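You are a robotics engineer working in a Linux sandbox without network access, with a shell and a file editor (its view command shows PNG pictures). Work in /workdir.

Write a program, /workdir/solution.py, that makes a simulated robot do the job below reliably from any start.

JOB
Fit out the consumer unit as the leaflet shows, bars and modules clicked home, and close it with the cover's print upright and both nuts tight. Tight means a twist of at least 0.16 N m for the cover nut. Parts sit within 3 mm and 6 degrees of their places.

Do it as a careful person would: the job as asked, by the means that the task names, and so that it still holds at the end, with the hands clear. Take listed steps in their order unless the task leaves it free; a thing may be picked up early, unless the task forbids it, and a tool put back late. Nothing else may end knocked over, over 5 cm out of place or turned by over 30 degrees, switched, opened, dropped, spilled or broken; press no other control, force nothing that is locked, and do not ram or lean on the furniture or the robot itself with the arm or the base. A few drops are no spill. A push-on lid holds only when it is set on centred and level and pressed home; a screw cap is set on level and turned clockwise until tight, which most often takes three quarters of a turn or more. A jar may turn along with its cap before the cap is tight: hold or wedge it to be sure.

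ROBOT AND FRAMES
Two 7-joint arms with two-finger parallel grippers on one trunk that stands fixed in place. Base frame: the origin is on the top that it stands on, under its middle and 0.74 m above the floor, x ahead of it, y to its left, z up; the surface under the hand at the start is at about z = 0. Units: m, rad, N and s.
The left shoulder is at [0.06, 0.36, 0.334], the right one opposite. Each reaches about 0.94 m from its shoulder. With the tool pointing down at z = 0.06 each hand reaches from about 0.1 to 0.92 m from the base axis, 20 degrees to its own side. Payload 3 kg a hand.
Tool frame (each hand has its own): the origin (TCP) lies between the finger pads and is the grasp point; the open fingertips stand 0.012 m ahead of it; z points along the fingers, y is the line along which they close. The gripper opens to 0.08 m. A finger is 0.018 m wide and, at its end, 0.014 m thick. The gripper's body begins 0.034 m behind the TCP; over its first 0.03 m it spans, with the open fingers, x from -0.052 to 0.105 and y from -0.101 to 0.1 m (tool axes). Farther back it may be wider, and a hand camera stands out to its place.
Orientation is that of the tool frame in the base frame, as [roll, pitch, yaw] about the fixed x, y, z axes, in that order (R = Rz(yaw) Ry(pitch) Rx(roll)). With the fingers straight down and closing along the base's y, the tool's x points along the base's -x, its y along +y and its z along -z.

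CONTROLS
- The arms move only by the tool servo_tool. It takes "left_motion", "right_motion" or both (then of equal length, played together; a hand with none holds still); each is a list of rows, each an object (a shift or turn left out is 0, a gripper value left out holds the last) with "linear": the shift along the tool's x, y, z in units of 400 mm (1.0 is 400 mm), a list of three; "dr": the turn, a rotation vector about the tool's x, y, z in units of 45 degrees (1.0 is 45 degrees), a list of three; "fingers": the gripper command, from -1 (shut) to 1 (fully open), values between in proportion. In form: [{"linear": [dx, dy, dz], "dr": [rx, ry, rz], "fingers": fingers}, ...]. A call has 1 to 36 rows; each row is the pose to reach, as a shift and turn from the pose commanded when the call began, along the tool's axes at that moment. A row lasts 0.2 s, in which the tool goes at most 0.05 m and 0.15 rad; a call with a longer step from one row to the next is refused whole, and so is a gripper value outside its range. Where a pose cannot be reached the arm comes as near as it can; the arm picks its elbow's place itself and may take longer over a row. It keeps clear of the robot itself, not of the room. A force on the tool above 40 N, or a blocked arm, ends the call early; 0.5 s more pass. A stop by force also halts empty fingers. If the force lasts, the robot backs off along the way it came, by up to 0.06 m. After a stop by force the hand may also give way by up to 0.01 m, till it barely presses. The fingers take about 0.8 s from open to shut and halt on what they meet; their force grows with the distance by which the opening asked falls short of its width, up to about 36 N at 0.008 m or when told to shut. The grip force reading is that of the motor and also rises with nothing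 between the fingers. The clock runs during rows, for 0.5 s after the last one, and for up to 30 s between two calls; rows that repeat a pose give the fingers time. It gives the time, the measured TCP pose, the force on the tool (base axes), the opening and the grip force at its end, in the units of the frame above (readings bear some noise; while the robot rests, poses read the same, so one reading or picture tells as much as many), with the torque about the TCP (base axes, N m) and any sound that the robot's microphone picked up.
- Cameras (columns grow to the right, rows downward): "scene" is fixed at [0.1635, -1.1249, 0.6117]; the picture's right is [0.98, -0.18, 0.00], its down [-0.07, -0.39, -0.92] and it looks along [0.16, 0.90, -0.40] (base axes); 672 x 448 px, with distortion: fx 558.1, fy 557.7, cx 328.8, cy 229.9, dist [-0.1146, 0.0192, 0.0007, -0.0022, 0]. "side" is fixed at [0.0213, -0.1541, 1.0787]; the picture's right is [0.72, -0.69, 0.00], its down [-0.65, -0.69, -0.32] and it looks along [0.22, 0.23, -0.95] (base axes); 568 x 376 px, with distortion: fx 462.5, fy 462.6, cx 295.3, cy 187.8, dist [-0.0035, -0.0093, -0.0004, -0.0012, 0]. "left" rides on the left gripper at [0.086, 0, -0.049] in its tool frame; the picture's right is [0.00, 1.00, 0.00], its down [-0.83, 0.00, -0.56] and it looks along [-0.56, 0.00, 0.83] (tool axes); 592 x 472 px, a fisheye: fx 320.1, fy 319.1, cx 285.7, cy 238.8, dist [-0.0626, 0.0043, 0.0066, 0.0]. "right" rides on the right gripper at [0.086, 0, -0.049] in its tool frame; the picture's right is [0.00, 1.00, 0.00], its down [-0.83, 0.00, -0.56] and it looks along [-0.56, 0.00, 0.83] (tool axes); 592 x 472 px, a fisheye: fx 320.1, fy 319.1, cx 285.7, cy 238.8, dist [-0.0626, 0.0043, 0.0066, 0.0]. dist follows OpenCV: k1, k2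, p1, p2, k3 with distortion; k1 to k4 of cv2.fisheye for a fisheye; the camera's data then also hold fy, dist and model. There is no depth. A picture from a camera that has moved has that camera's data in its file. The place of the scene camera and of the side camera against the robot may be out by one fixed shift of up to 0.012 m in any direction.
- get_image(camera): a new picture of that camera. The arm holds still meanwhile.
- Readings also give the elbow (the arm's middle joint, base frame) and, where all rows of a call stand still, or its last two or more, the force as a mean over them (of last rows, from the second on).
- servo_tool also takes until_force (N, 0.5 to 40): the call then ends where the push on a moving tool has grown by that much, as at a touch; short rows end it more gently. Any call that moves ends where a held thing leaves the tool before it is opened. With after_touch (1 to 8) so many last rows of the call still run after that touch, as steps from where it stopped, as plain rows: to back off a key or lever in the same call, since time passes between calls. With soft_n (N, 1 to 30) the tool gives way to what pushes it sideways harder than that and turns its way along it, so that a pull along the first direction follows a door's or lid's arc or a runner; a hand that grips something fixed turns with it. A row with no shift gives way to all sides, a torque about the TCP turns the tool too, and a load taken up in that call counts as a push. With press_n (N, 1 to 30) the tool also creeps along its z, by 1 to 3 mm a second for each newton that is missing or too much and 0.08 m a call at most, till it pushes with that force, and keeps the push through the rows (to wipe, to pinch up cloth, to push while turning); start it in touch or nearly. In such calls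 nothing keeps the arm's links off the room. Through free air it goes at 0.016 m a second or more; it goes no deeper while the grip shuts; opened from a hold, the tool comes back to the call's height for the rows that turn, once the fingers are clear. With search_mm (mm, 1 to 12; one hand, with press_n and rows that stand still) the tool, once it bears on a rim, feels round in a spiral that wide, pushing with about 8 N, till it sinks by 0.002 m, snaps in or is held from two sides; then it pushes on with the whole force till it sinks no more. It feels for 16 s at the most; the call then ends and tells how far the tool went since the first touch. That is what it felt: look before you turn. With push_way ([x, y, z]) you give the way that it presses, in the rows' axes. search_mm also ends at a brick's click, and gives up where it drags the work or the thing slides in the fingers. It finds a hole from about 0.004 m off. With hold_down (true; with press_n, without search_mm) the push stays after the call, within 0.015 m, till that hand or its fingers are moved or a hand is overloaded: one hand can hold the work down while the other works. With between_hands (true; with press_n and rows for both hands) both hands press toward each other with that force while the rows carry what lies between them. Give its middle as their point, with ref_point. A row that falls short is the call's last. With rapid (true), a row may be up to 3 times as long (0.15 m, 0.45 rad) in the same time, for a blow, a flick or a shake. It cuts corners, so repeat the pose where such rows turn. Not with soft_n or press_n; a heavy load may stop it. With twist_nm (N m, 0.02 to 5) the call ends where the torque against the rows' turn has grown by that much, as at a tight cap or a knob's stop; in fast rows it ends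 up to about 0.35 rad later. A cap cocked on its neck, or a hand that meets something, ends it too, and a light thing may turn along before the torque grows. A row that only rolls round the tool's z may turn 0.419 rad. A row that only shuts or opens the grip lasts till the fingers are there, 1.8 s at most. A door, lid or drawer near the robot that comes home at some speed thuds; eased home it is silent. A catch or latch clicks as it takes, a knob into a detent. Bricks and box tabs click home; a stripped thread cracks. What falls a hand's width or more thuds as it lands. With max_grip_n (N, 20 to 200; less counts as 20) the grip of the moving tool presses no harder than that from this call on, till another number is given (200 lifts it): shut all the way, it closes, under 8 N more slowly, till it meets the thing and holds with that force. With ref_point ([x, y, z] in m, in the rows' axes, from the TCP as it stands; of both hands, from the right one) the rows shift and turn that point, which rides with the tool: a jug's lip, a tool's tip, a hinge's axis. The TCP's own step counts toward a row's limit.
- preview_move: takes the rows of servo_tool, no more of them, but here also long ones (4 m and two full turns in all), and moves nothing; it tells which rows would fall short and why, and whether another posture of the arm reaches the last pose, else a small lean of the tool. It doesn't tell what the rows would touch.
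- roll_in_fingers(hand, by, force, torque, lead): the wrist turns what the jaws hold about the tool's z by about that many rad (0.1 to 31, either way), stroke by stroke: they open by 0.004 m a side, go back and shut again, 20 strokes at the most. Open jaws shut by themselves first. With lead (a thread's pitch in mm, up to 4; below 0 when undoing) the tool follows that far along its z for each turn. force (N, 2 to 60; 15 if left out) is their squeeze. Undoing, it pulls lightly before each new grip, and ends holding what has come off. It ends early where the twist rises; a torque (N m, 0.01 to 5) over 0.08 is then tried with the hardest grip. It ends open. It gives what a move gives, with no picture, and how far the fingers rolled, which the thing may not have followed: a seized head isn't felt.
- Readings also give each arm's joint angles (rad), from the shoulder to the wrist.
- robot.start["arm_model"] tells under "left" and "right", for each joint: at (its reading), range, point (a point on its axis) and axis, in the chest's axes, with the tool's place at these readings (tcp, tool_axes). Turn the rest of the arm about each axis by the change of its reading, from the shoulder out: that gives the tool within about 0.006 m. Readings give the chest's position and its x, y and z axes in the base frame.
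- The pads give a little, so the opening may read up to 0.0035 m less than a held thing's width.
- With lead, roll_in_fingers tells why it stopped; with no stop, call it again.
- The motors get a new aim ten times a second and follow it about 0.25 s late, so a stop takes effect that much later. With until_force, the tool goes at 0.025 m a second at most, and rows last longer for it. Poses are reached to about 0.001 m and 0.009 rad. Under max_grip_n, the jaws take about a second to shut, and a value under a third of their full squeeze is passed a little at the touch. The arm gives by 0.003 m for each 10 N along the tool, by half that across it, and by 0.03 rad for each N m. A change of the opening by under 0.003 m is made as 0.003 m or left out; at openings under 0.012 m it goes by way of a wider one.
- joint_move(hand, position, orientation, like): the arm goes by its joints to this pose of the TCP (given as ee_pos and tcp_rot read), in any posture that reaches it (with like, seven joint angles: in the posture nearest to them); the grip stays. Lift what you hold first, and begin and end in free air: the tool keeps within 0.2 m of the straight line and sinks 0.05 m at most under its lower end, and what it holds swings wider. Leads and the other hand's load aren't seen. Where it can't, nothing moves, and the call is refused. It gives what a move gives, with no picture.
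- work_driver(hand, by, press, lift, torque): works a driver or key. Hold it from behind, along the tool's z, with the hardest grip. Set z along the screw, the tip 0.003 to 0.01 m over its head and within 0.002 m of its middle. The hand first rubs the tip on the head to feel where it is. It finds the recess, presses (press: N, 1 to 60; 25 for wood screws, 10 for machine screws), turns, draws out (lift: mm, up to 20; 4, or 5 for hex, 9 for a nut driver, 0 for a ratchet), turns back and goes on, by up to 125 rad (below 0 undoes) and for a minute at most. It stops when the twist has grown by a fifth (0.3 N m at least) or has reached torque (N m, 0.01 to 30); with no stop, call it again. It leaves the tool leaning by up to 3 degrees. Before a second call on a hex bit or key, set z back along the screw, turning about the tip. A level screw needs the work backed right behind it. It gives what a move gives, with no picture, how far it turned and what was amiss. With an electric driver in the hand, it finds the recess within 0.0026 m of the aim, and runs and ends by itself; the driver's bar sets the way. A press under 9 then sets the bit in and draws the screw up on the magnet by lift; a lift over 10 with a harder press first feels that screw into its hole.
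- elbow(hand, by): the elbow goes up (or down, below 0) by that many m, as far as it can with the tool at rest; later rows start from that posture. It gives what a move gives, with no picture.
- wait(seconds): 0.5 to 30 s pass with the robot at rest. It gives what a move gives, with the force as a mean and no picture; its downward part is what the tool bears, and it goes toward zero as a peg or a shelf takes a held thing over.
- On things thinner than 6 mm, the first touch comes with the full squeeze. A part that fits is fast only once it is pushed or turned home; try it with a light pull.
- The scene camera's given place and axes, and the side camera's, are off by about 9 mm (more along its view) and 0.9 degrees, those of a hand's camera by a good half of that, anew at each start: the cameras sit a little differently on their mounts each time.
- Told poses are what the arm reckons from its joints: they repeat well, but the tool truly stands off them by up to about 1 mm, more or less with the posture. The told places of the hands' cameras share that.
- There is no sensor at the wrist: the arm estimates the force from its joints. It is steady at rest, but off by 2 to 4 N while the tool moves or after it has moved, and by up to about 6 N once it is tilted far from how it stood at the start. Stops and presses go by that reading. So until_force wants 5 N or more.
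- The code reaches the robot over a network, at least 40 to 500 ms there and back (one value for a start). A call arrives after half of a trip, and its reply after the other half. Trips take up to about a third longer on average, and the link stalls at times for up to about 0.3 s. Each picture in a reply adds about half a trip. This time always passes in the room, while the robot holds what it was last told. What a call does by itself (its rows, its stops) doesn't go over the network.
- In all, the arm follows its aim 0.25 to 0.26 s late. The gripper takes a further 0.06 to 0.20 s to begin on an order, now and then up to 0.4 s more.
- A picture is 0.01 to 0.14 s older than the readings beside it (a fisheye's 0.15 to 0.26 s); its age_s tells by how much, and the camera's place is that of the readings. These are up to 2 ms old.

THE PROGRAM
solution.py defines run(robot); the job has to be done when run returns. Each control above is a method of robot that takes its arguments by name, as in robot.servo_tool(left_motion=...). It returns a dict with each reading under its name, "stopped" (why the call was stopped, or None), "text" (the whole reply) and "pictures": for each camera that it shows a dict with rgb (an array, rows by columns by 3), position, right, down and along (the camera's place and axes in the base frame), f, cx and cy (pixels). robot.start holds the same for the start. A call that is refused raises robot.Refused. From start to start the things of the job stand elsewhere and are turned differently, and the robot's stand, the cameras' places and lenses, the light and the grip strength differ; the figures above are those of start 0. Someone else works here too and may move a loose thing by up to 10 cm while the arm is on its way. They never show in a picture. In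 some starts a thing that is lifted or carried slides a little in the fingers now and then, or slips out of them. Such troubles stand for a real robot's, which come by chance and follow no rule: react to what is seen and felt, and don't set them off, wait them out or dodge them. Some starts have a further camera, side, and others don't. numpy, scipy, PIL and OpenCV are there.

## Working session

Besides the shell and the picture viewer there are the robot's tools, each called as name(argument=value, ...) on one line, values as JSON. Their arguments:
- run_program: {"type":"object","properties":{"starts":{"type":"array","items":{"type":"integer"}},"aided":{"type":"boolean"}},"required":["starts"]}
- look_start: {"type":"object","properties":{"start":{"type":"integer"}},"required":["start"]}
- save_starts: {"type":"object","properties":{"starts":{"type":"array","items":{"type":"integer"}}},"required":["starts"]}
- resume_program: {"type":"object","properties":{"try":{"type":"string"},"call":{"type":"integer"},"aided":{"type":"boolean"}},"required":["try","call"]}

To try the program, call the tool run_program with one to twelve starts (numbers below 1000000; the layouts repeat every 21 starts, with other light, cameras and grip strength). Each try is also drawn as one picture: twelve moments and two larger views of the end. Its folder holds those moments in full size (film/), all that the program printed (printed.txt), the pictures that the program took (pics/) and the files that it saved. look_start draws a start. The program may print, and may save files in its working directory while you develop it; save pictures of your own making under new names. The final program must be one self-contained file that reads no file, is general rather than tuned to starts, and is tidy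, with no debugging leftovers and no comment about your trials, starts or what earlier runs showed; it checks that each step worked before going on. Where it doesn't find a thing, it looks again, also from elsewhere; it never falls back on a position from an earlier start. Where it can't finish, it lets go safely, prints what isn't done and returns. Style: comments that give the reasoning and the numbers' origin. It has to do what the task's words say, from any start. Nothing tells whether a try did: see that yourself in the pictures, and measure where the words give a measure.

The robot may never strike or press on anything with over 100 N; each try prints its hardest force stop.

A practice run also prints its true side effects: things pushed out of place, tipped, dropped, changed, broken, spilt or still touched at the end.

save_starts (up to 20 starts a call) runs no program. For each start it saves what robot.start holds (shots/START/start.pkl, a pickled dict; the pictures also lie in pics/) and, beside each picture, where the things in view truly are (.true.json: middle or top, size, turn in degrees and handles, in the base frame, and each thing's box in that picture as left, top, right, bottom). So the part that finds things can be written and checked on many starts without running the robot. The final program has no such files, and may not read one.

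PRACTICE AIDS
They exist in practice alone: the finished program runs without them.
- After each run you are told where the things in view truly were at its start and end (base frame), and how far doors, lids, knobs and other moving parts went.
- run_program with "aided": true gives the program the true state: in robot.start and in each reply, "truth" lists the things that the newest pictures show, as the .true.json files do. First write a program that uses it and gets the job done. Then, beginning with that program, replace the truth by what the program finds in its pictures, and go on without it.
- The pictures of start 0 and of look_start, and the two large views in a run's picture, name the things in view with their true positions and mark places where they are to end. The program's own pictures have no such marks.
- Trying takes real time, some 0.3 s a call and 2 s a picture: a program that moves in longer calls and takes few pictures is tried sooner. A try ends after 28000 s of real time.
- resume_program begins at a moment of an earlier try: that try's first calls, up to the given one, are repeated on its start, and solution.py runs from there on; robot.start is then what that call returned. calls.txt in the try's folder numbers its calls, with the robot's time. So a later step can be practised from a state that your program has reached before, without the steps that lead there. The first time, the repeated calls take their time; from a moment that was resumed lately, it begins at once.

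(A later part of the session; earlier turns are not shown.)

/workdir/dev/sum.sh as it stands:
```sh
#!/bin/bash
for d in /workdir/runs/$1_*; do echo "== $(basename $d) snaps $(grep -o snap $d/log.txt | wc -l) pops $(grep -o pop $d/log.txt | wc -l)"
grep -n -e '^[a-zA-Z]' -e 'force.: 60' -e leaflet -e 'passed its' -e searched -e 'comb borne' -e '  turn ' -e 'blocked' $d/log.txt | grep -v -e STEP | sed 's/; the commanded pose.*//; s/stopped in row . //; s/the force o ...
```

```bash
cd /workdir; cat src/k_seat.py src/l_close.py
```

```text
# ---------------------------------------------------------------- setting parts in

def at(x, y, z):
    return pose(np.array([x, y, z]) * MM)


def press(arm, wanted):
    """Push down from a touch until one more catch holds, or `wanted` in all. False if 30 N are not enough.

    The arm gives 3 to 5 mm for each 10 N and stops by itself at 40 N.
    """
    arm.go(arm.tool)  # a neighbour that was pushed out of its catch snaps back now, and must not be counted
    idle, wanted = arm.force, min(wanted, arm.cell.clicks + 1)
    for _ in range(14):
        # A pressing arm also bends sideways; its aim follows, or friction would take up the push.
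        push = arm.force - idle
        step = -2 * MM if push[2] < 20 else -1.2 * MM
        if arm.cell.clicks >= wanted or push[2] > 30 or arm.go(moved(arm.aim, np.r_[0.15 * MM * push[:2], step]), step=0.003):
            break
    return arm.cell.clicks >= wanted


def fingertips_on(arm, T):
    """Set the open fingertips down on something at the tool pose T in the unit. Returns that pose as it was seen."""
    cell, opening = arm.cell, 0.06
    ways = [(access(arm, cell.unit @ P, opening, cell.solids(), np.zeros((1, 4)), -0.002, True), P) for P in (T, T @ flat(0, 0, np.pi))]
    if not any(way for way, _ in ways):
        raise NoWay(f'the {arm.side} hand cannot get there')
    way, T = min((w for w in ways if w[0]), key=lambda w: w[0][0])
    arm.take_over()
    arm.grip(opening)
    arm.travel(way[1])
    T = locate_unit(cell, arm.look()) @ T
    arm.move(raised(T, 0.025), step=0.015)
    arm.touch(raised(T, -0.004), 0.002)
    return T


def press_again(cell):
    """While a catch is open, press one part after another, the newest first: modules on their shoulders, bars on top."""
    wanted = len(cell.clipped())
    for thing in sorted(cell.clipped(), key=lambda t: (t.kind in BARS, t.T[1, 3])):
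        top, yaw = (22, 90 * DEG) if thing.kind in BARS else (SHOULDER, 0)
        for arm in cell.arms[::-1] if cell.clicks < wanted else ():
            with contextlib.suppress(NoWay):
                fingertips_on(arm, inv(cell.unit) @ thing.T @ pose((0, 0, (top + 12) * MM), downward(yaw)))
                press(arm, wanted)
                withdraw(arm)
                break
    if cell.clicks < wanted:
        print('All parts have been pressed again, but one click is still missing.')
    cell.clicks = wanted


def line_up(arm, place, entry, lead=np.eye(4)):
    """Bring the load to 5 mm above its guides, which start `entry` above its place. Returns that place as seen from there."""
    cell = arm.cell
    place = inv(cell.unit) @ carry(arm, twins(arm.load.kind, cell.unit @ place))
    T = observe(arm) @ lead @ place @ inv(arm.held)
    if not arm.reaches([raised(T, entry + 0.02), raised(T, -0.008)]):
        raise Trouble(f'the {arm.side} arm cannot get down to the place of the {arm.load.kind}')
    arm.move(pose((*T[:2, 3], arm.aim[2, 3]), T[:3, :3]))
    arm.move(raised(T, entry + 0.025), step=0.005, until_force=2 * TOUCH)
    arm.move(raised(T, entry + 0.005), step=0.005, until_force=TOUCH + 4)
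    return observe(arm) @ place


def home_in(arm, goal, height, points):
    """Bring some points of the load `height` above where they are at its goal, to within 0.3 mm sideways.

    The joints stick, so the tool stops up to 1 mm beside its aim, but much alike each time it comes down from above.
    Returns the goal to aim at.
    """
    aim = goal
    for _ in range(6):
        arm.move(raised(aim, height + 0.006) @ inv(arm.held), step=0.005)
        arm.move(raised(aim, height) @ inv(arm.held), step=0.002)
        reached = raised(arm.tool @ arm.held, -height)
        debug('home', inv(goal) @ reached)
        if np.abs(apply(reached, points) - apply(goal, points))[:, :2].max() < 0.3 * MM:
            break
        aim = aim @ twist(0.7 * untwist(inv(reached) @ goal))
    return aim


def feel_down(arm, goal, entry, sunk, tries, points=None):
    """Lower the load to within `sunk` of its goal. If it lands on a rim, try again beside that, by `tries` in mm.
    Where there is little play, `points` are those of the load that must come down exactly."""
    for dx, dy in tries:
        aim = moved(goal, arm.cell.unit[:3, :3] @ (dx * MM, dy * MM, 0))
        if points:
            aim = home_in(arm, aim, entry + 0.002, points)
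        else:
            arm.move(raised(aim, entry + 0.002) @ inv(arm.held), step=0.004)
        T = aim @ inv(arm.held)
        arm.touch(raised(T, -0.001), 0.002)
        check_load(arm)
        debug(f'touch {dx} {dy}', inv(goal) @ arm.tool @ arm.held)
        if arm.tool[2, 3] - T[2, 3] < sunk:
            return
        arm.move(pose((*arm.aim[:2, 3], T[2, 3] + entry + 0.002), T[:3, :3]), step=0.004)
    raise Trouble(f'the {arm.load.kind} does not go in')


ROUND = [(0, 0), (0, 0.8), (0, -0.8), (1.2, 0), (-1.2, 0), (1.2, 1.2), (-1.2, -1.2), (1.2, -1.2), (-1.2, 1.2)]


def click_home(arm, goal, place):
    thing = arm.load
    clicked = press(arm, len(arm.cell.clipped()) + 1)
    debug(f'pressed {clicked}', inv(goal) @ arm.tool @ arm.held)
    if not clicked:
        raise Trouble(f'the {thing.kind} does not click')
    let_go(arm, arm.width + RELEASE + MM)
    thing.T, thing.seated = arm.cell.unit @ place, True


def fit_bar(arm, place):
    """The pocket's rim is 3 mm high and leaves 1 mm all round. The camera tells a bar's place least well along its length."""
    goal, along = line_up(arm, place, 0.003), [(x, 0) for x in (0, 1.3, -1.3, 2.6, -2.6, 4, -4)]
    sunk = 0.003 if arm.load.tries else 0.002  # where the height leaves a doubt, the click decides
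    feel_down(arm, goal, 0.003, sunk, along + ROUND[1:3], [(-0.04, 0, 0), (0.04, 0, 0)])
    click_home(arm, goal, place)


def fit_module(arm, place):
    """Down beside the row, then along the rail to its place; the catch takes within about 1.5 mm of that.

    If it has not clicked before, the module goes on till the tool lags behind its aim, at its neighbour.
    """
    goal, left = line_up(arm, place, 0.0055, at(4, 0, 0)), -arm.cell.unit[:3, 0]
    feel_down(arm, goal, 0.0055, 0.004, [(2.5, dy) for dy in (0, 0.8, -0.8, 1.6, -1.6)])
    arm.go(raised(arm.tool, 0.7 * MM))
    for _ in range(10):
        gap, lag = np.array([goal - arm.tool @ arm.held, arm.aim - arm.tool])[:, :3, 3] @ left / MM
        if gap < (-2 if arm.load.tries else 0.2) or lag > 1.5:
            break
        arm.go(moved(arm.aim, max(gap - lag - 0.8, 0.5) * MM * left), step=0.0007)
    debug(f'beside lag {lag:.1f}', inv(goal) @ arm.tool @ arm.held)
    click_home(arm, goal, place)


def placed(arm, thing, place):
    """Whether a picture shows a thing in its place, to within 2 mm."""
    cell, view = arm.cell, arm.look()
    thing.T = cell.unit @ place
    goal = locate_unit(cell, view) @ place
    T, support = fit([view], thing.shape, goal, cell.scene(without=thing), [0.002] * 3 + [0.02] * 3, (4, 3, 2, 1.5))
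    debug(f'placed {support:.2f}', inv(goal) @ T)
    return support > 0.5 and np.linalg.norm((T - goal)[:3, 3]) < 2 * MM


def confirm(arm, thing, place):
    thing.seated = placed(arm, thing, place)
    if not thing.seated:
        arm.cell.lose(thing)
        raise Trouble(f'the {thing.kind} is not down in its place')


def fit_inlet(arm, place):
    """An inlet slides down over the wall by its own weight; nothing clicks."""
    thing, goal = arm.load, line_up(arm, place, 0.024)
    feel_down(arm, goal, 0.024, 0.012, ROUND, [(-0.014, 0, 0), (0.014, 0, 0)])
    let_go(arm, arm.width + 8 * MM)
    confirm(arm, thing, place)


# ---------------------------------------------------------------- comb, cover and nuts

COMB_SEAT = at(0, SLOT_Y, RAIL_SEAT + SHOULDER - TOOTH)
TIGHT = 0.16  # N m, from the job


def dip_comb(arm, hover):
    """A finger does not fit between the comb and the modules' noses, so the comb cannot be held till it is in.
    Held aslant, its far tooth reaches 6 mm into its slot. That guides the other teeth as the comb drops."""
    cell = arm.cell
    hover = inv(cell.unit) @ carry(arm, twins('comb', cell.unit @ hover))
    above = arm.aim
    arm.move(moved(above, -0.095 * cell.unit[:3, 1]))  # grey on grey does not show, so it is measured over the wood
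    observe(arm)
    arm.move(above)
    arm.move(raised(cell.unit @ hover @ inv(arm.held), 0.012), step=0.015)
    unit = locate_unit(cell, arm.look())
    end = np.sign(inv(arm.held)[0, 3])
    far = at(-54 * end, 0, 0)
    # Swinging down about the slot's rim draws the tooth's tip 0.5 mm outward.
    goal = unit @ hover @ at(0.5 * end + (0, 1.3, -1.3)[arm.load.tries % 3], 0, 0) @ far @ pose(R=turn(1, -end * DIP * DEG)) @ inv(far)
    tips = apply(inv(unit) @ goal @ inv(arm.held), [(-0.009, 0, 0.012), (0.009, 0, 0.012)])[:, 2].min()
    T = home_in(arm, raised(goal, (RAIL_SEAT + NOSE + 1) * MM - tips), 0.009, far[None, :3, 3]) @ inv(arm.held)
    lever = np.cross((T @ arm.held @ far - T)[:3, 3], UP)

    def borne():
        """The upward push on the far tooth, from the force and, less exactly, from the torque."""
        return 0.7 * arm.force[2] + 0.3 * arm.torque @ lever / (lever @ lever)

    def beside(*offset):
        return moved(T, unit[:3, :3] @ offset * MM)

    # The tooth has 0.85 mm of play. Weaving from side to side, it also finds its slot from twice as far.
    weave = [(0, 7), (0, 5.5), (0, 4.5), (1, 4.2), (1.8, 4), (0.6, 3.7), (-0.6, 3.4), (-1.8, 3), (-0.6, 2.6), (0, 2), (0, 1), (0, 0)]
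    idle = borne()
    blocked = arm.play([beside(0, y, z) for y, z in weave], until_force=TOUCH + 4)
    # On top of a module the tooth bears about 3.5 N, at which the comb turns in the fingers. Then it is slid about.
    for x, y in () if blocked else ((1.8, 0), (-1.8, 0), (0, 1.5), (0, -1.5), (3.3, 0), (-3.3, 0), (0, 0)):
        check_load(arm)
        debug(f'comb borne {borne() - idle:.1f} {arm.force} {arm.torque}', inv(T) @ arm.tool)
        if borne() - idle < 1.7:
            return
        arm.go(beside(x, y, 0), step=0.001)
    raise Trouble('the comb does not find its slots')


def press_comb(arm, comb):
    """The fingertips tell by their height whether the comb is down; if it is not, they work it in."""
    cell = arm.cell
    comb.T = cell.unit @ COMB_SEAT
    T = fingertips_on(arm, COMB_SEAT @ pose((0, 0.003, 0.033), downward(90 * DEG)))
    debug('touch', inv(T) @ arm.tool)
    if arm.tool[2, 3] > T[2, 3] + 2 * MM:
        arm.go(arm.aim, press_n=12, search_mm=3)
        debug('searched', inv(T) @ arm.tool)
    comb.seated = abs(arm.tool[2, 3] - T[2, 3]) < 2 * MM
    arm.go(arm.tool)
    withdraw(arm)
    if not comb.seated:
        cell.lose(comb)
        raise Trouble('the comb is not down in its slots')


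def fit_comb(arm, hover):
    comb = arm.load
    dip_comb(arm, hover)
    let_go(arm, 0.013)
    press_comb(arm, comb)


def comb_at_slots(cell):
    """The comb, if it has fallen so that its teeth are at their slots."""
    for comb in cell.loose('comb'):
        T = inv(cell.unit @ COMB_SEAT) @ comb.T
        if T[2, 2] > 0.85 and np.abs(T[:2, 3]).max() < 8 * MM:
            return comb
    return None


def fit_cover(arm, place):
    """The window leaves 0.7 mm round the modules' noses, the holes 1 mm round the studs."""
    cover, goal = arm.load, line_up(arm, place, 0.016)
    feel_down(arm, goal, 0.013, 0.003, ROUND[:1], [(side * STUD_X * MM, 0, COVER_TOP * MM) for side in (-1, 1)])
    let_go(arm, 0.024)
    confirm(arm, cover, place)


def roll(arm, T, **options):
    """From the tool pose T, roll the nut in the fingers. True if its twist has risen to the torque asked for."""
    arm.move(pose(arm.aim[:3, 3], T[:3, :3]))
    arm.move(T, step=0.004)
    arm.cell.call('roll_in_fingers', hand=arm.side, **options)
    arm.aim = arm.tool
    debug(f'rolled {options} {_fmt(arm.tool)} {arm.opening}')
    if arm.opening < 0.015:
        arm.grip(0.03)
        raise Trouble('the nut is no longer between the fingers')
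    return 'twist' in (arm.cell.stopped or '')


def tighten(arm, hub):
    """Short strokes with the hardest grip, each over one of the knurl's twelve corners, to half as much again as is asked.
    If the jaws ride over the corners before that, they take hold deeper, for which there is room across the row."""
    across = yaw_of(arm.tool) + wrap(yaw_of(arm.cell.unit) - yaw_of(arm.tool), np.pi)
    for deeper, share in ((0, 1.5), (7, 1.5), (7, 1.3), (7, 1.1)):
        if roll(arm, pose(hub - deeper * MM * UP, downward(across + 0.3)), by=0.6, lead=0.1, force=60, torque=share * TIGHT):
            return True
    return False


def fit_nut(arm, place):
    """The stud's top 3.5 mm lead the nut in; its thread then takes about six turns of 1 mm."""
    cell, nut = arm.cell, arm.load
    goal = line_up(arm, place, 0.014)
    feel_down(arm, raised(goal, 0.006), 0.004, 0.0018, ROUND, [(0, 0, 0)])
    # The fingers sweep all round the stud, so their tips stay 2.5 mm above the modules' levers.
    hub = moved(goal, (RAIL_SEAT + LEVER + 2.5 + 12) * MM * UP - place[2, 3] * UP)[:3, 3]
    arm.load, nut.T = None, cell.unit @ place
    try:
        for turns in range(12):
            if (roll(arm, pose(hub, downward(yaw_of(arm.tool))), by=6.3, lead=1, torque=0.08) or turns > 6) and tighten(arm, hub):
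                break
        else:
            raise Trouble('the nut does not get tight')
    except Trouble:
        cell.lose(nut)
        raise
    withdraw(arm)
    confirm(arm, nut, place)
```

run_program(starts=[38,39], aided=true)

```text
start 38: the program ran to its end; ended at 1938 s after 972 calls; force stops 0; side effects: none; picture: runs/049_start38/film.png
truly, at the start (base frame, m): cable inlet middle [0.236, 0.081, 0.012], turned -83.0 degrees; cable inlet middle [0.196, 0.117, 0.012], turned -100.0 degrees; comb busbar middle [0.485, -0.17, 0.015], turned -90.0 degrees; consumer unit cover middle [0.404, 0.41, 0.028], turned -88.0 degrees; neutral bar middle [0.241, 0.31, 0.011], turned -71.0 degrees; earth bar middle [0.163, 0.45, 0.011], turned -56.0 degrees; red main switch middle [0.378, -0.256, 0.037], turned -85.0 degrees; yellow trip switch middle [0.379, -0.111, 0.037], turned -94.0 degrees; purple marked breaker middle [0.265, -0.247, 0.037], turned -108.0 degrees; blue marked breaker middle [0.208, -0.028, 0.037], turned -72.0 degrees; blue marked breaker middle [0.255, -0.302, 0.037], turned -96.0 degrees; black marked breaker middle [0.155, -0.138, 0.037], turned -112.0 degrees; green marked breaker middle [0.282, -0.343, 0.037], turned -86.0 degrees; green marked breaker middle [0.258, -0.083, 0.037], turned -88.0 degrees; stair timer module middle [0.4, -0.175, 0.035], turned -100.0 degrees; blank module middle [0.386, -0.311, 0.033], turned -89.0 degrees
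truly, at the end (base frame, m): cable inlet middle [0.271, 0.04, 0.033], turned -90.0 degrees; cable inlet middle [0.271, 0.16, 0.033], turned -90.0 degrees; comb busbar middle [0.324, 0.099, 0.067], turned 90.0 degrees; consumer unit cover middle [0.36, 0.099, 0.073], turned -90.0 degrees; neutral bar middle [0.422, 0.16, 0.036], turned 90.0 degrees; earth bar middle [0.422, 0.04, 0.036], turned 90.0 degrees; red main switch middle [0.36, 0.199, 0.059], turned -90.0 degrees; yellow trip switch middle [0.36, 0.163, 0.059], turned -90.0 degrees; purple marked breaker middle [0.36, 0.136, 0.059], turned -90.0 degrees; blue marked breaker middle [0.36, 0.118, 0.059], turned -90.0 degrees; blue marked breaker middle [0.36, 0.1, 0.059], turned -90.0 degrees; black marked breaker middle [0.36, 0.082, 0.059], turned -90.0 degrees; green marked breaker middle [0.36, 0.046, 0.059], turned -90.0 degrees; green marked breaker middle [0.36, 0.064, 0.059], turned -90.0 degrees; stair timer module middle [0.36, 0.028, 0.057], turned -90.0 degrees; blank module middle [0.36, -0.008, 0.055], turned -90.0 degrees
done

start 39: the program ran to its end; ended at 2019 s after 888 calls; force stops 0; side effects: none; picture: runs/049_start39/film.png
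truly, at the start (base frame, m): cable inlet middle [0.222, 0.048, 0.012], turned -60.0 degrees; cable inlet middle [0.197, -0.014, 0.012], turned -124.0 degrees; comb busbar middle [0.485, -0.27, 0.015], turned -90.0 degrees; consumer unit cover middle [0.432, 0.371, 0.028], turned -94.0 degrees; neutral bar middle [0.144, 0.148, 0.011], turned -118.0 degrees; earth bar middle [0.224, 0.333, 0.011], turned -75.0 degrees; red main switch middle [0.408, -0.339, 0.037], turned -69.0 degrees; yellow trip switch middle [0.397, -0.186, 0.037], turned -96.0 degrees; purple marked breaker middle [0.275, -0.339, 0.037], turned -90.0 degrees; blue marked breaker middle [0.215, -0.18, 0.037], turned -95.0 degrees; blue marked breaker middle [0.221, -0.377, 0.037], turned -89.0 degrees; black marked breaker middle [0.298, -0.294, 0.037], turned -88.0 degrees; green marked breaker middle [0.252, -0.452, 0.037], turned -126.0 degrees; green marked breaker middle [0.283, -0.251, 0.037], turned -87.0 degrees; stair timer module middle [0.404, -0.266, 0.035], turned -96.0 degrees; blank module middle [0.392, -0.4, 0.033], turned -96.0 degrees
truly, at the end (base frame, m): cable inlet middle [0.272, 0.06, 0.033], turned -90.0 degrees; cable inlet middle [0.272, -0.06, 0.033], turned -90.0 degrees; comb busbar middle [0.323, -0.001, 0.067], turned 90.0 degrees; consumer unit cover middle [0.361, -0.001, 0.073], turned -90.0 degrees; neutral bar middle [0.422, 0.06, 0.036], turned -90.0 degrees; earth bar middle [0.422, -0.06, 0.036], turned -90.0 degrees; red main switch middle [0.36, 0.099, 0.059], turned -90.0 degrees; yellow trip switch middle [0.36, 0.063, 0.059], turned -90.0 degrees; purple marked breaker middle [0.36, 0.036, 0.059], turned -90.0 degrees; blue marked breaker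 middle [0.36, 0.018, 0.059], turned -90.0 degrees; blue marked breaker middle [0.36, 0.0, 0.059], turned -90.0 degrees; black marked breaker middle [0.36, -0.018, 0.059], turned -90.0 degrees; green marked breaker middle [0.36, -0.054, 0.059], turned -90.0 degrees; green marked breaker middle [0.36, -0.036, 0.059], turned -90.0 degrees; stair timer module middle [0.36, -0.072, 0.057], turned -90.0 degrees; blank module middle [0.36, -0.09, 0.055], turned -90.0 degrees
done
```

```bash
cd /workdir; dev/sum.sh 049 130 | grep -v -e leaflet -e 'force.: 60' -e 'comb borne'; grep -h identify runs/049_*/log.txt
```

```text
== 049_start38 snaps 14 pops 1
224:green: (left hand): the held thing left the tool
== 049_start39 snaps 13 pops 0
```

```bash
cd /workdir; cat src/c_model.py src/e_search.py
```

```text
# ---------------------------------------------------------------- the things of the job

# Colours of upward faces after white balance, with the floor of the case as 1.
PAINT = {'case': (1, 1, 1), 'light': (1.28, 1.28, 1.28), 'white': (1.45, 1.45, 1.45), 'dark': (0.44, 0.44, 0.44),
         'black': (0.36, 0.35, 0.35), 'hole': (0.25, 0.24, 0.23), 'slate': (0.92, 0.93, 0.96),
         'red': (1.1, 0.38, 0.35), 'yellow': (1.33, 1.07, 0.27), 'purple': (0.65, 0.46, 0.9), 'blue': (0.35, 0.6, 1.2),
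         'green': (0.35, 0.87, 0.47), 'orange': (1.42, 0.73, 0.39), 'navy': (0.27, 0.33, 0.62), 'moss': (0.28, 0.56, 0.26),
         'brass': (1.25, 1.0, 0.5), 'copper': (1.1, 0.5, 0.18), 'nut': (1.1, 0.78, 0.25),
         'knurl': (1.35, 0.87, 0.22), 'bore': (0.22, 0.14, 0.04), 'wood': (1.0, 0.84, 0.57), 'board': (1.0, 0.93, 0.78), 'hidden': (0, 0, 0)}
PAINTS = list(PAINT)
COLOURS = np.array([PAINT[name] for name in PAINTS], np.float32)
SIDE_SHADE = np.array([0.63, 0.61, 0.56])  # upright faces get less light, partly off the wood

# All measures are in mm, taken from calibrated hand-camera pictures. In a thing's own frame x runs to the
# right and y away from the viewer as the leaflet shows it, and z = 0 is its underside.
PITCH = 18.0
RAIL_SEAT, POCKET_SEAT, NOTCH_SEAT = 22.0, 25.0, 21.0
SHOULDER, NOSE, LEVER = 44.5, 66.0, 73.0
STUD_X, POST_TOP, STUD_TOP = 134.0, 78.0, 92.0
POCKET_X, POCKET_Y, NOTCH_X, WALL_Y, SLOT_Y = 60.0, 62.0, 60.0, -88.5, -36.5
WALL_TOP, COVER_TOP, NUT_TOP, TOOTH = 45.0, 37.6, 18.0, 10.0
# The leaflet's row, from the end stop to the right; the strip in the case repeats it.
ROW = [('red', -99), ('yellow', -63), ('purple', -36), ('blue', -18), ('blue', 0), ('black', 18), ('green', 36),
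       ('green', 54), ('orange', 72), ('blank', 90), ('blank', 108)]


def block(paint, x, y, half_x, half_y, z0, z1, round_=False, edges=True):
    return x - half_x, y - half_y, z0, x + half_x, y + half_y, z1, PAINTS.index(paint), round_, edges


def patch(paint, x, y, half_x, half_y, z, round_=False, edges=True):
    return block(paint, x, y, half_x, half_y, z - 0.1, z, round_, edges)


class Shape:
    """Upright boxes and cylinders with their paint: enough to predict a picture and to keep clear of the thing."""

    def __init__(self, blocks):
        self.rows = rows = np.array(blocks, float)
        self.low, self.high = rows[:, :3] * MM, rows[:, 3:6] * MM
        self.paint, self.round, self.edged = rows[:, 6].astype(int), rows[:, 7] > 0, rows[:, 8] > 0
        self.middle, self.half = (self.low + self.high) / 2, (self.high - self.low) / 2
        self.bulky = self.half[:, 2] > 0.5 * MM
        self.radius = np.linalg.norm(np.abs(self.middle) + self.half, axis=1).max()
        self.least, self.most = self.low.min(axis=0), self.high.max(axis=0)
        self.centre, self.size = (self.least + self.most) / 2, self.most - self.least

    def shifted(self, by):
        return self.rows + np.r_[by / MM, by / MM, 0, 0, 0]

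    def solids(self, T):
        return [(T @ pose(m), h) for m, h in zip(self.middle[self.bulky], self.half[self.bulky])]

    def bounds(self, T):
        return T @ pose(self.centre), self.size / 2

    def resting(self, R):
        """The pose in which the shape, turned by R, lies on the table with its middle over the origin."""
        return pose(UP * (np.abs(R[2]) @ self.size / 2), R) @ pose(-self.centre)

    def wire(self, T):
        """Points along the edges of the box around the whole shape, as balls without size."""
        ticks = np.array(list(itertools.product(np.linspace(0, 1, 7), repeat=3)))
        ticks = ticks[(ticks % 1 == 0).sum(axis=1) >= 2]
        points = self.least + self.size * ticks
        return np.c_[apply(T, points), np.zeros(len(points))]

    def cast(self, origin, rays):
        """Distance, paint and surface normal where rays (in the shape's frame) first meet it."""
        origin = np.broadcast_to(origin, rays.shape)
        rays = np.where(np.abs(rays) < 1e-9, 1e-9, rays)
        a, b = (self.low - origin[:, None]) / rays[:, None], (self.high - origin[:, None]) / rays[:, None]
        enter, leave = np.minimum(a, b), np.maximum(a, b)
        if self.round.any():
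            off, way = origin[:, None, :2] - self.middle[self.round, :2], rays[:, None, :2]
            square = (way ** 2).sum(-1)
            mid = -(off * way).sum(-1) / square
            spare = (self.half[self.round, 0] ** 2 - ((off + mid[..., None] * way) ** 2).sum(-1)) / square
            span = np.sign(spare) * np.sqrt(np.abs(spare))
            enter[:, self.round, :2], leave[:, self.round, :2] = (mid - span)[..., None], (mid + span)[..., None]
        near = enter.max(axis=2)
        near[(near > leave.min(axis=2)) | (near < 0)] = np.inf
        every, first = np.arange(len(rays)), near.argmin(axis=1)
        face = np.eye(3)[enter[every, first].argmax(axis=1)]
        return near[every, first], self.paint[first], -face * np.sign(rays)

    def outline(self, eye, step):
        """Points along the edges and their directions; a cylinder's flanks are where `eye` sees them."""
        points, ways = [], []
        for m, h, is_round, bulky in zip(*(a[self.edged] for a in (self.middle, self.half, self.round, self.bulky))):
            lines = []
            if is_round:
                angles = np.linspace(0, 2 * np.pi, max(8, int(2 * np.pi * h[0] / step)), endpoint=False)
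                radial = np.c_[np.cos(angles), np.sin(angles), 0 * angles]
                for level in (1, -1)[:1 + bulky]:
                    points.append(m + radial * h[0] + level * UP * h[2])
                    ways.append(np.cross(UP, radial))
                across = np.cross(UP, eye - m)
                lines = [(m + s * h[0] * across / np.linalg.norm(across), 2) for s in (-1, 1) if bulky]
            else:
                for signs in itertools.product((-1, 0, 1), repeat=3):
                    if signs.count(0) == 1 and (bulky or signs[2] == 1):
                        lines.append((m + h * signs, signs.index(0)))
            for centre, axis in lines:
                count = int(np.clip(2 * h[axis] / step, 1, 30))
                way = np.tile(np.eye(3)[axis], (count, 1))
                points.append(centre + way * ((np.arange(count) + 1) / (count + 1) * 2 - 1)[:, None] * h[axis])
                ways.append(way)
        return np.concatenate(points), np.concatenate(ways)


def module_shape(colour):
    poles = (-PITCH / 2, PITCH / 2) if colour in ('red', 'yellow') else (0,)
    half = len(poles) * PITCH / 2 - 0.2
    blocks = [block('light', 0, 0, half, 41, 6, SHOULDER), block('light', 0, 0, half, 22.5, SHOULDER, NOSE)]
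    blocks += [block('light', 0, y, half, 11.5, 0, 6, edges=False) for y in (-29.5, 29.5)]
    blocks += [patch('hole', x, SLOT_Y, 4.25, 1.75, SHOULDER + 0.15) for x in poles]
    if colour == 'blank':
        return Shape(blocks)
    blocks += [patch('dark', x, y, 3.75, 3.75, SHOULDER + 0.4, True) for x in poles for y in (32, -28.5)]
    blocks.append(patch(colour, 0, 13.5, half - 0.75, 7.5, NOSE + 0.9))
    if colour == 'orange':
        return Shape(blocks + [block(colour, 0, -8, 6, 6, NOSE, 70, True)])
    return Shape(blocks + [patch('dark', 0, -7, half - 2.5, 9, NOSE + 0.9),
                           block(colour, 0, -11.75, half - 2.8, 3.25, NOSE, LEVER, edges=False)])


def unit_shape():
    blocks = [block('board', 0, 0, 157, 102, 0, 12, edges=False), block('case', 0, 0, 142, 87, 12, 15, edges=False),
              block('case', 0, -WALL_Y, 145, 1.5, 12, 45), block('case', 0, WALL_Y, 47, 1.5, 12, 45),
              block('case', 2, 0, 120, 12.5, 15, 20.5, edges=False), block('black', -119.5, 0, 2, 21, 15, 49, edges=False),
              patch('white', 0, -55, 117.5, 8, 15.2, edges=False)]
    for s, colour in ((-1, 'blue'), (1, 'green')):
        blocks += [block('case', s * 143.5, 0, 1.5, 87, 12, 45), block('case', s * 109, WALL_Y, 36, 1.5, 12, 45),
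                   block('case', s * NOTCH_X, WALL_Y, 13, 1.5, 12, NOTCH_SEAT, edges=False),
                   block('case', 2, s * 15, 120, 2.5, 15, 27.5, edges=False),
                   block('light', s * STUD_X, 0, 6, 6, 15, POST_TOP, True, False),
                   block('light', s * STUD_X, 0, 2.5, 2.5, POST_TOP, STUD_TOP, True, False),
                   block('case', s * POCKET_X, POCKET_Y, 44, 8, 15, POCKET_SEAT, edges=False),
                   patch(colour, s * POCKET_X, POCKET_Y, 41, 6, POCKET_SEAT + 0.1)]
        for r in (-1, 1):
            blocks += [block('case', s * POCKET_X, POCKET_Y + r * 9.25, 46.5, 1.25, 15, 28, edges=False),
                       block('case', s * POCKET_X + r * 45.25, POCKET_Y, 1.25, 8, 15, 28, edges=False)]
    blocks += [patch('dark', x, 0, 8, 2.5, 20.6) for x in range(-100, 101, 40)]
    blocks += [patch('slate' if colour == 'blank' else colour, x, -55, 17 if x < -50 else 8, 7, 15.3) for colour, x in ROW]
    return Shape(blocks)


def bar_shape(colour, shaded):
    """The ledge beside the brass lies in its shade."""
    return Shape([block(colour, 0, 0, 43, 7, 0, 14), patch(shaded, 0, 0, 43, 7, 14.05, edges=False), block('brass', 0, 0, 40, 4, 14, 22)])


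def cover_shape():
    blocks = [patch('yellow', -100, -68, 7, 7, COVER_TOP + 0.2, True, False)]
    for s in (-1, 1):
        blocks += [block('white', 0, s * 56.8, 145.5, 33.6, COVER_TOP - 3, COVER_TOP),
                   block('white', s * 131.85, 0, 13.65, 23.2, COVER_TOP - 3, COVER_TOP),
                   block('white', 0, s * 88.9, 145.5, 1.5, 0, COVER_TOP - 3, edges=False),
                   block('white', s * 144, 0, 1.5, 87, 0, COVER_TOP - 3, edges=False),
                   block('light', 0, s * 60, 24, 6, COVER_TOP, 55),
                   patch('hole', s * STUD_X, 0, 3.5, 3.5, COVER_TOP + 0.1, True)]
    return Shape(blocks)


MODULES, BARS = list(dict(ROW)), ['neutral', 'earth']
SHAPES = {colour: module_shape(colour) for colour in MODULES}
SHAPES.update(
    unit=unit_shape(), cover=cover_shape(), neutral=bar_shape('blue', 'navy'), earth=bar_shape('green', 'moss'),
    inlet=Shape([block('black', 0, y, 15.2, 2.3, 0.9, 24) for y in (-4.5, 4.5)] + [block('black', 0, 0, 12, 2.2, 0.9, 24)]),
    comb=Shape([block('slate', 0, 0, 62, 4, 10, 21)] + [block('copper', x, 0, 3.2, 0.9, 0, 10) for x in range(-54, 55, 18)]),
    holder=Shape([block('wood', 0, y, 57, 8, -5, TOOTH, edges=False) for y in (-10, 10)]),
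    nut=Shape([block('knurl', 0, 0, 10, 10, 6, NUT_TOP, True), block('knurl', 0, 0, 5.3, 5.3, 0, 6, True),
               patch('nut', 0, 0, 9.9, 9.9, NUT_TOP + 0.05, True, False), patch('bore', 0, 0, 2.8, 2.8, NUT_TOP + 0.1, True),
               patch('bore', 0, 0, 2.8, 2.8, 0, True)]))
# The leaflet's board, with z along it from its foot; it leans back by 30 degrees on a light stand 140 mm deep.
LEAFLET, LEANING = Shape([block('white', 1, 0, 1, 210, 7, 307)]), pose(R=turn(1, 30 * DEG))
TABLE_END = 600  # to either side of the unit
TABLE = Shape([block('wood', 400, 0, 450, 750, -40, 0, edges=False)])


def hand_shape(opening):
    """What the hand hides from its own camera, with a little to spare."""
    y = opening / MM / 2
    return Shape([block('hidden', 0, 0, 22, 104, -100, -32)]
                 + [block('hidden', 0, s * (y + 7.5), 10.5, 8.3, -12, 13.5) for s in (-1, 1)]
                 + [block('hidden', 0, s * (y + 15), 12, 14, -36, -7) for s in (-1, 1)])


# ---------------------------------------------------------------- finding a thing however it has fallen

LOOSE_SPREAD = np.array([0.27, 0.11, 0.14], np.float32)  # as TONE_SPREAD, with room for shadows and slanted faces
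OCTANTS = np.array(list(itertools.product((-1, 1), repeat=3)))
# The six ways to lie on a face, as rotations; the first is upright.
FACES = np.array([turn(0, 0), turn(1, 90 * DEG), turn(1, -90 * DEG), turn(0, 90 * DEG), turn(0, -90 * DEG), turn(0, np.pi)])


def resemblance(tones, wanted):
    return 1 / (1 + (((tones - wanted) / LOOSE_SPREAD) ** 2).sum(axis=-1) / 6) ** 3


class Window:
    """A straightened part of a view, `half` to each side of a place, as evidence of what the known scene leaves out."""

    def __init__(self, view, scene, middle, half, pixel):
        self.eye, distance = view.eye, np.linalg.norm(middle - view.eye)
        along = (middle - view.eye) / distance
        self.axes = Rotation.align_vectors([along], [UP])[0].as_matrix()
        self.focal, self.centre, self.pixel = distance / pixel, int(half / pixel), pixel
        u, v = np.meshgrid(*[np.arange(-self.centre, self.centre + 1) / self.focal] * 2)
        rays = np.dstack([u, v, np.ones(u.shape)]) @ self.axes.T
        rays /= np.linalg.norm(rays, axis=-1, keepdims=True)
        depth, paint, expected = trace(scene + [(TABLE, np.eye(4))], view, rays.reshape(-1, 3))
        pixels = view.project(view.eye + rays)
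        self.depth = (depth.reshape(u.shape) * (rays @ along)).astype(np.float32)
        self.valid = (sample(view.clear, pixels) * view.shows(pixels) * (paint.reshape(u.shape) != PAINTS.index('hidden'))).astype(np.float32)
        image = sample(view.image, pixels)
        self.tones = tone(image)
        # Thin lines that differ from the known scene are only its edges, a little out of place.
        self.known = cv2.morphologyEx(resemblance(self.tones, expected.reshape(image.shape)), cv2.MORPH_CLOSE, np.ones((3, 3)))
        logs = cv2.GaussianBlur(np.log(image + 0.06), (0, 0), 0.7)
        gx, gy = (cv2.Sobel(logs, -1, *way, scale=1 / 8) for way in ((1, 0), (0, 1)))
        # An edge's direction as a doubled angle, so that it does not matter which side is the brighter.
        self.grain = np.dstack([(gy * gy - gx * gx).sum(-1), -2 * (gx * gy).sum(-1)]) / ((gx * gx + gy * gy).sum(-1)[..., None] + 0.005)
        self.cache = {}

    def pixels(self, points):
        """Pixels of points given in the window's axes, from its eye."""
        return points[..., :2] * (self.focal / points[..., 2:]) + self.centre

    def gain(self, paint, blur):
        """Up to 1 where a paint explains the picture and the known scene does not; down to -1 for the reverse.
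        The paint None stands for any colour that is far from the known scene's."""
        if (paint, blur) not in self.cache:
            like = np.maximum(0.75 - 3.3 * self.known, 0) if paint is None else resemblance(self.tones, tone(0.8 * COLOURS[paint]))
            gain = like - np.maximum(self.known, 0.25)
            self.cache[paint, blur] = cv2.GaussianBlur(gain * self.valid, (0, 0), blur / self.pixel)
        return self.cache[paint, blur]

    def edges(self, blur):
        if blur not in self.cache:
            spread = cv2.GaussianBlur(self.grain * self.valid[..., None], (0, 0), blur / self.pixel)
            self.cache[blur] = np.dstack([spread * np.hypot(1, 0.7 * blur / self.pixel), self.depth])
        return self.cache[blur]


class Sketch:
    """A few dozen points of a shape's faces and edges, and from which octants each can be seen."""

    def __init__(self, shape):
        self.middle, size, dice = shape.centre, shape.size, np.random.default_rng(0)
        areas = np.tile(size.prod() / size, 2)
        normals = np.r_[np.eye(3), -np.eye(3)][dice.choice(6, 6000, p=areas / areas.sum())]
        self.normals = np.r_[normals, np.tile(UP, (50 * len(shape.low), 1))]
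        starts = self.normals + np.r_[dice.uniform(shape.least, shape.most, (6000, 3)),
                                      dice.uniform(shape.low.repeat(50, axis=0), shape.high.repeat(50, axis=0))]
        depth, paints, _ = shape.cast(starts, -self.normals)
        groups = [np.flatnonzero(np.isfinite(depth) & (paints == p)) for p in np.unique(paints[np.isfinite(depth)])]
        # Small marks get more than their share of points; they tell a thing's kind and which way round it is.
        groups = [g[:int(len(g) ** 0.5 * 0.9)] for g in groups if len(g) > 30]
        chosen, ends = np.concatenate(groups), np.cumsum([len(g) for g in groups])
        self.paints = [(paints[g[0]], slice(end - len(g), end)) for g, end in zip(groups, ends)]
        self.normals = self.normals[chosen]
        faces = starts[chosen] - depth[chosen, None] * self.normals
        edges, self.ways = shape.outline(self.middle + 1, size.max() / 6)
        inner = np.sort(np.abs(edges - self.middle) / size, axis=1)[:, 1]
        keep = np.argsort(dice.random(len(edges)) - 0.5 * inner)[:90]
        self.points, self.ways, self.count = np.r_[faces, edges[keep]] - self.middle, self.ways[keep], len(faces)
        self.visible = np.array([shape.cast(self.points + self.middle + o, -np.tile(o, (len(self.points), 1)) / 3 ** 0.5)[0] > 3 ** 0.5 - 2 * MM
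                                 for o in OCTANTS], np.float32)

    def merit(self, windows, R, p, blur):
        """How well the windows bear out the shape at turns R with its middle at p; about 1.5 at best."""
        total, seen = np.zeros(len(R)), np.zeros(len(R))
        for window in windows:
            turned, place = (window.axes.T @ R).astype(np.float32), ((p - window.eye) @ window.axes).astype(np.float32)
            points, ways = (np.tensordot(a.astype(np.float32), turned, (1, 2)) for a in (self.points, self.ways))
            points += place
            pixels = window.pixels(points)
            toward = -np.einsum('nij,ni->nj', turned, place) / np.linalg.norm(place, axis=1, keepdims=True)
            looks = sample(window.edges(blur), pixels)
            bare = self.visible[(toward > 0) @ [4, 2, 1]].T * (points[..., 2] < looks[..., 2] + 0.004)
            area = np.maximum(self.normals @ toward.T, 0) * bare[:self.count]
            gain = np.concatenate([sample(window.gain(paint, blur), pixels[part]) for paint, part in self.paints])
            du, dv = (ways[..., i] - ways[..., 2] * place[:, i] / place[:, 2] for i in (0, 1))
            along = (looks[self.count:, :, 0] * (du * du - dv * dv) + looks[self.count:, :, 1] * 2 * du * dv) / (du * du + dv * dv + 0.05)
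            total += (area * gain).sum(axis=0) / (0.25 * self.count) * 0.7
            total += (np.minimum(along, 0.8) * bare[self.count:]).sum(axis=0) / (0.6 * len(self.ways))
        return total / len(windows)


class Ground:
    """The known scene's height above each spot of an area, and how much each spot looks covered by something unknown."""

    def __init__(self, scene, low, high):
        self.low, spots = np.array(low), np.dstack(np.meshgrid(*(np.arange(a, b, SPOT) for a, b in zip(low, high))))
        tops = np.dstack([spots, np.ones(spots.shape[:2])]).reshape(-1, 3)
        depth = np.ones(len(tops))
        for shape, T in scene:
            near = np.linalg.norm(tops[:, :2] - T[:2, 3], axis=1) < shape.radius
            if near.any() and T[2, 2] > 0.99:  # under what leans there may be room
                depth[near] = np.minimum(depth[near], shape.cast(apply(inv(T), tops[near]), np.tile(-T[2, :3], (near.sum(), 1)))[0])
        self.height = (1 - depth).reshape(spots.shape[:2]).astype(np.float32)
        self.points = np.dstack([spots, self.height + 0.007])
        self.floors = np.dstack([cv2.erode(self.height, np.ones((3, 3))), self.height])

    def covered(self, windows, paints):
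        total, weights = np.zeros((2,) + self.height.shape)
        for window in windows:
            points = (self.points - window.eye) @ window.axes
            pixels = window.pixels(points)
            inside = (np.abs(pixels - window.centre) < window.centre).all(axis=-1) & (points[..., 2] > 0)
            seen = inside * sample(window.valid, pixels) * (points[..., 2] < sample(window.depth, pixels))
            total += seen * np.max([sample(window.gain(paint, 2 * MM), pixels) for paint in paints], axis=0)
            weights += seen
        return total / (weights + 0.5)

    def lowest(self, sketch, R, p):
        """The heights of a shape's middle at rest on the known scene: if it slides past edges that it grazes, and if not."""
        points = np.tensordot(sketch.points.astype(np.float32), R.astype(np.float32), (1, 2))
        floors = sample(self.floors, (points[..., :2] + (p[:, :2] - self.low).astype(np.float32)) / SPOT)
        return (floors - points[..., 2:]).max(axis=0).T


def guesses(sketch, windows, ground, odds, face):
    """Poses in which a shape that lies more or less on one face explains the windows. Thousands are dropped at random
    on the spots, by their `odds`, and the best are bred on with ever smaller changes."""
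    dice, count, brood = np.random.default_rng(), 12000, 1
    size = np.linalg.norm(sketch.points, axis=1).max()
    slant = Rotation.from_rotvec(dice.normal(size=(count, 3)) * dice.choice([0.02, 0.2, 0.5], (count, 1)))
    R = turn(2, dice.uniform(0, 2 * np.pi, count)) @ slant.as_matrix() @ face
    p = ground.points.reshape(-1, 3)[dice.choice(odds.size, count, p=odds.ravel() / odds.sum())] + dice.normal(size=(count, 3)) * size / 8
    p[:, 2] = np.where(dice.random(count) < 0.5, *ground.lowest(sketch, R, p))
    p[:, 2] += 0.02 * (dice.random(count) < 0.2)  # some may lie on another unknown thing
    for keep, young, step in ((250, 12, 4), (120, 16, 3), (80, 20, 3), (50, 30, 2), (25, 40, 1.5), (12, 60, 1), (6, 80, 0.7), (3, 1, 0.7)):
        step *= MM * np.clip(size / 0.055, 0.45, 2.5)
        merit = sketch.merit(windows, R, p, max(step, 0.6 * MM))
        # Each family keeps only its best, so that one good guess does not crowd out a better one that is not yet ripe.
        best = merit.reshape(-1, brood).argmax(axis=1) + np.arange(0, len(R), brood)
        best, brood = best[np.argsort(-merit[best])[:keep]], young
        change = dice.normal(size=(keep, young, 6)) * step * dice.uniform(0.2, 1.2, (keep, young, 1))
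        change[:, 0] = 0
        change = change.reshape(-1, 6)
        R = Rotation.from_rotvec(change[:, 3:] * 1.4 / size).as_matrix() @ np.repeat(R[best], young, axis=0)
        p = np.repeat(p[best], young, axis=0) + change[:, :3]
        p[:, 2] = np.maximum(p[:, 2], ground.lowest(sketch, R, p)[0] - 2 * MM)
    return [(m, pose(middle - turned @ sketch.middle, turned)) for m, turned, middle in zip(merit[best], R, p)]


def best_pose(shape, views, windows, ground, scene, odds, hints):
    """(worth, share of its edges seen, pose) for the pose in which a shape best explains what is unknown in some views.
    `hints` are poses to try besides."""
    sketch, found = Sketch(shape), []

    def merit(T):
        R, p = T[None, :3, :3], apply(T, shape.centre)[None]
        sunk = (ground.lowest(sketch, R, p)[0, 0] - p[0, 2]) / MM
        return sketch.merit(windows, R, p, 0.7 * MM)[0] - 0.1 * np.clip(sunk - 1.5, 0, 3)

    ranked = sorted((guess for face in FACES for guess in guesses(sketch, windows, ground, odds, face)), key=lambda g: -g[0])
    for T in hints + [T for worth, T in ranked if worth > ranked[0][0] - 0.25]:
        T = max(T, T @ flat(0, 0, np.pi), key=merit)
        T, support = fit(views, shape, T, scene, [0.003] * 3 + [0.08] * 3, (4, 3, 2, 1.5), T @ pose(shape.centre))
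        found.append((merit(T) + support, support, T))
    return max(found, key=lambda f: f[0])
```

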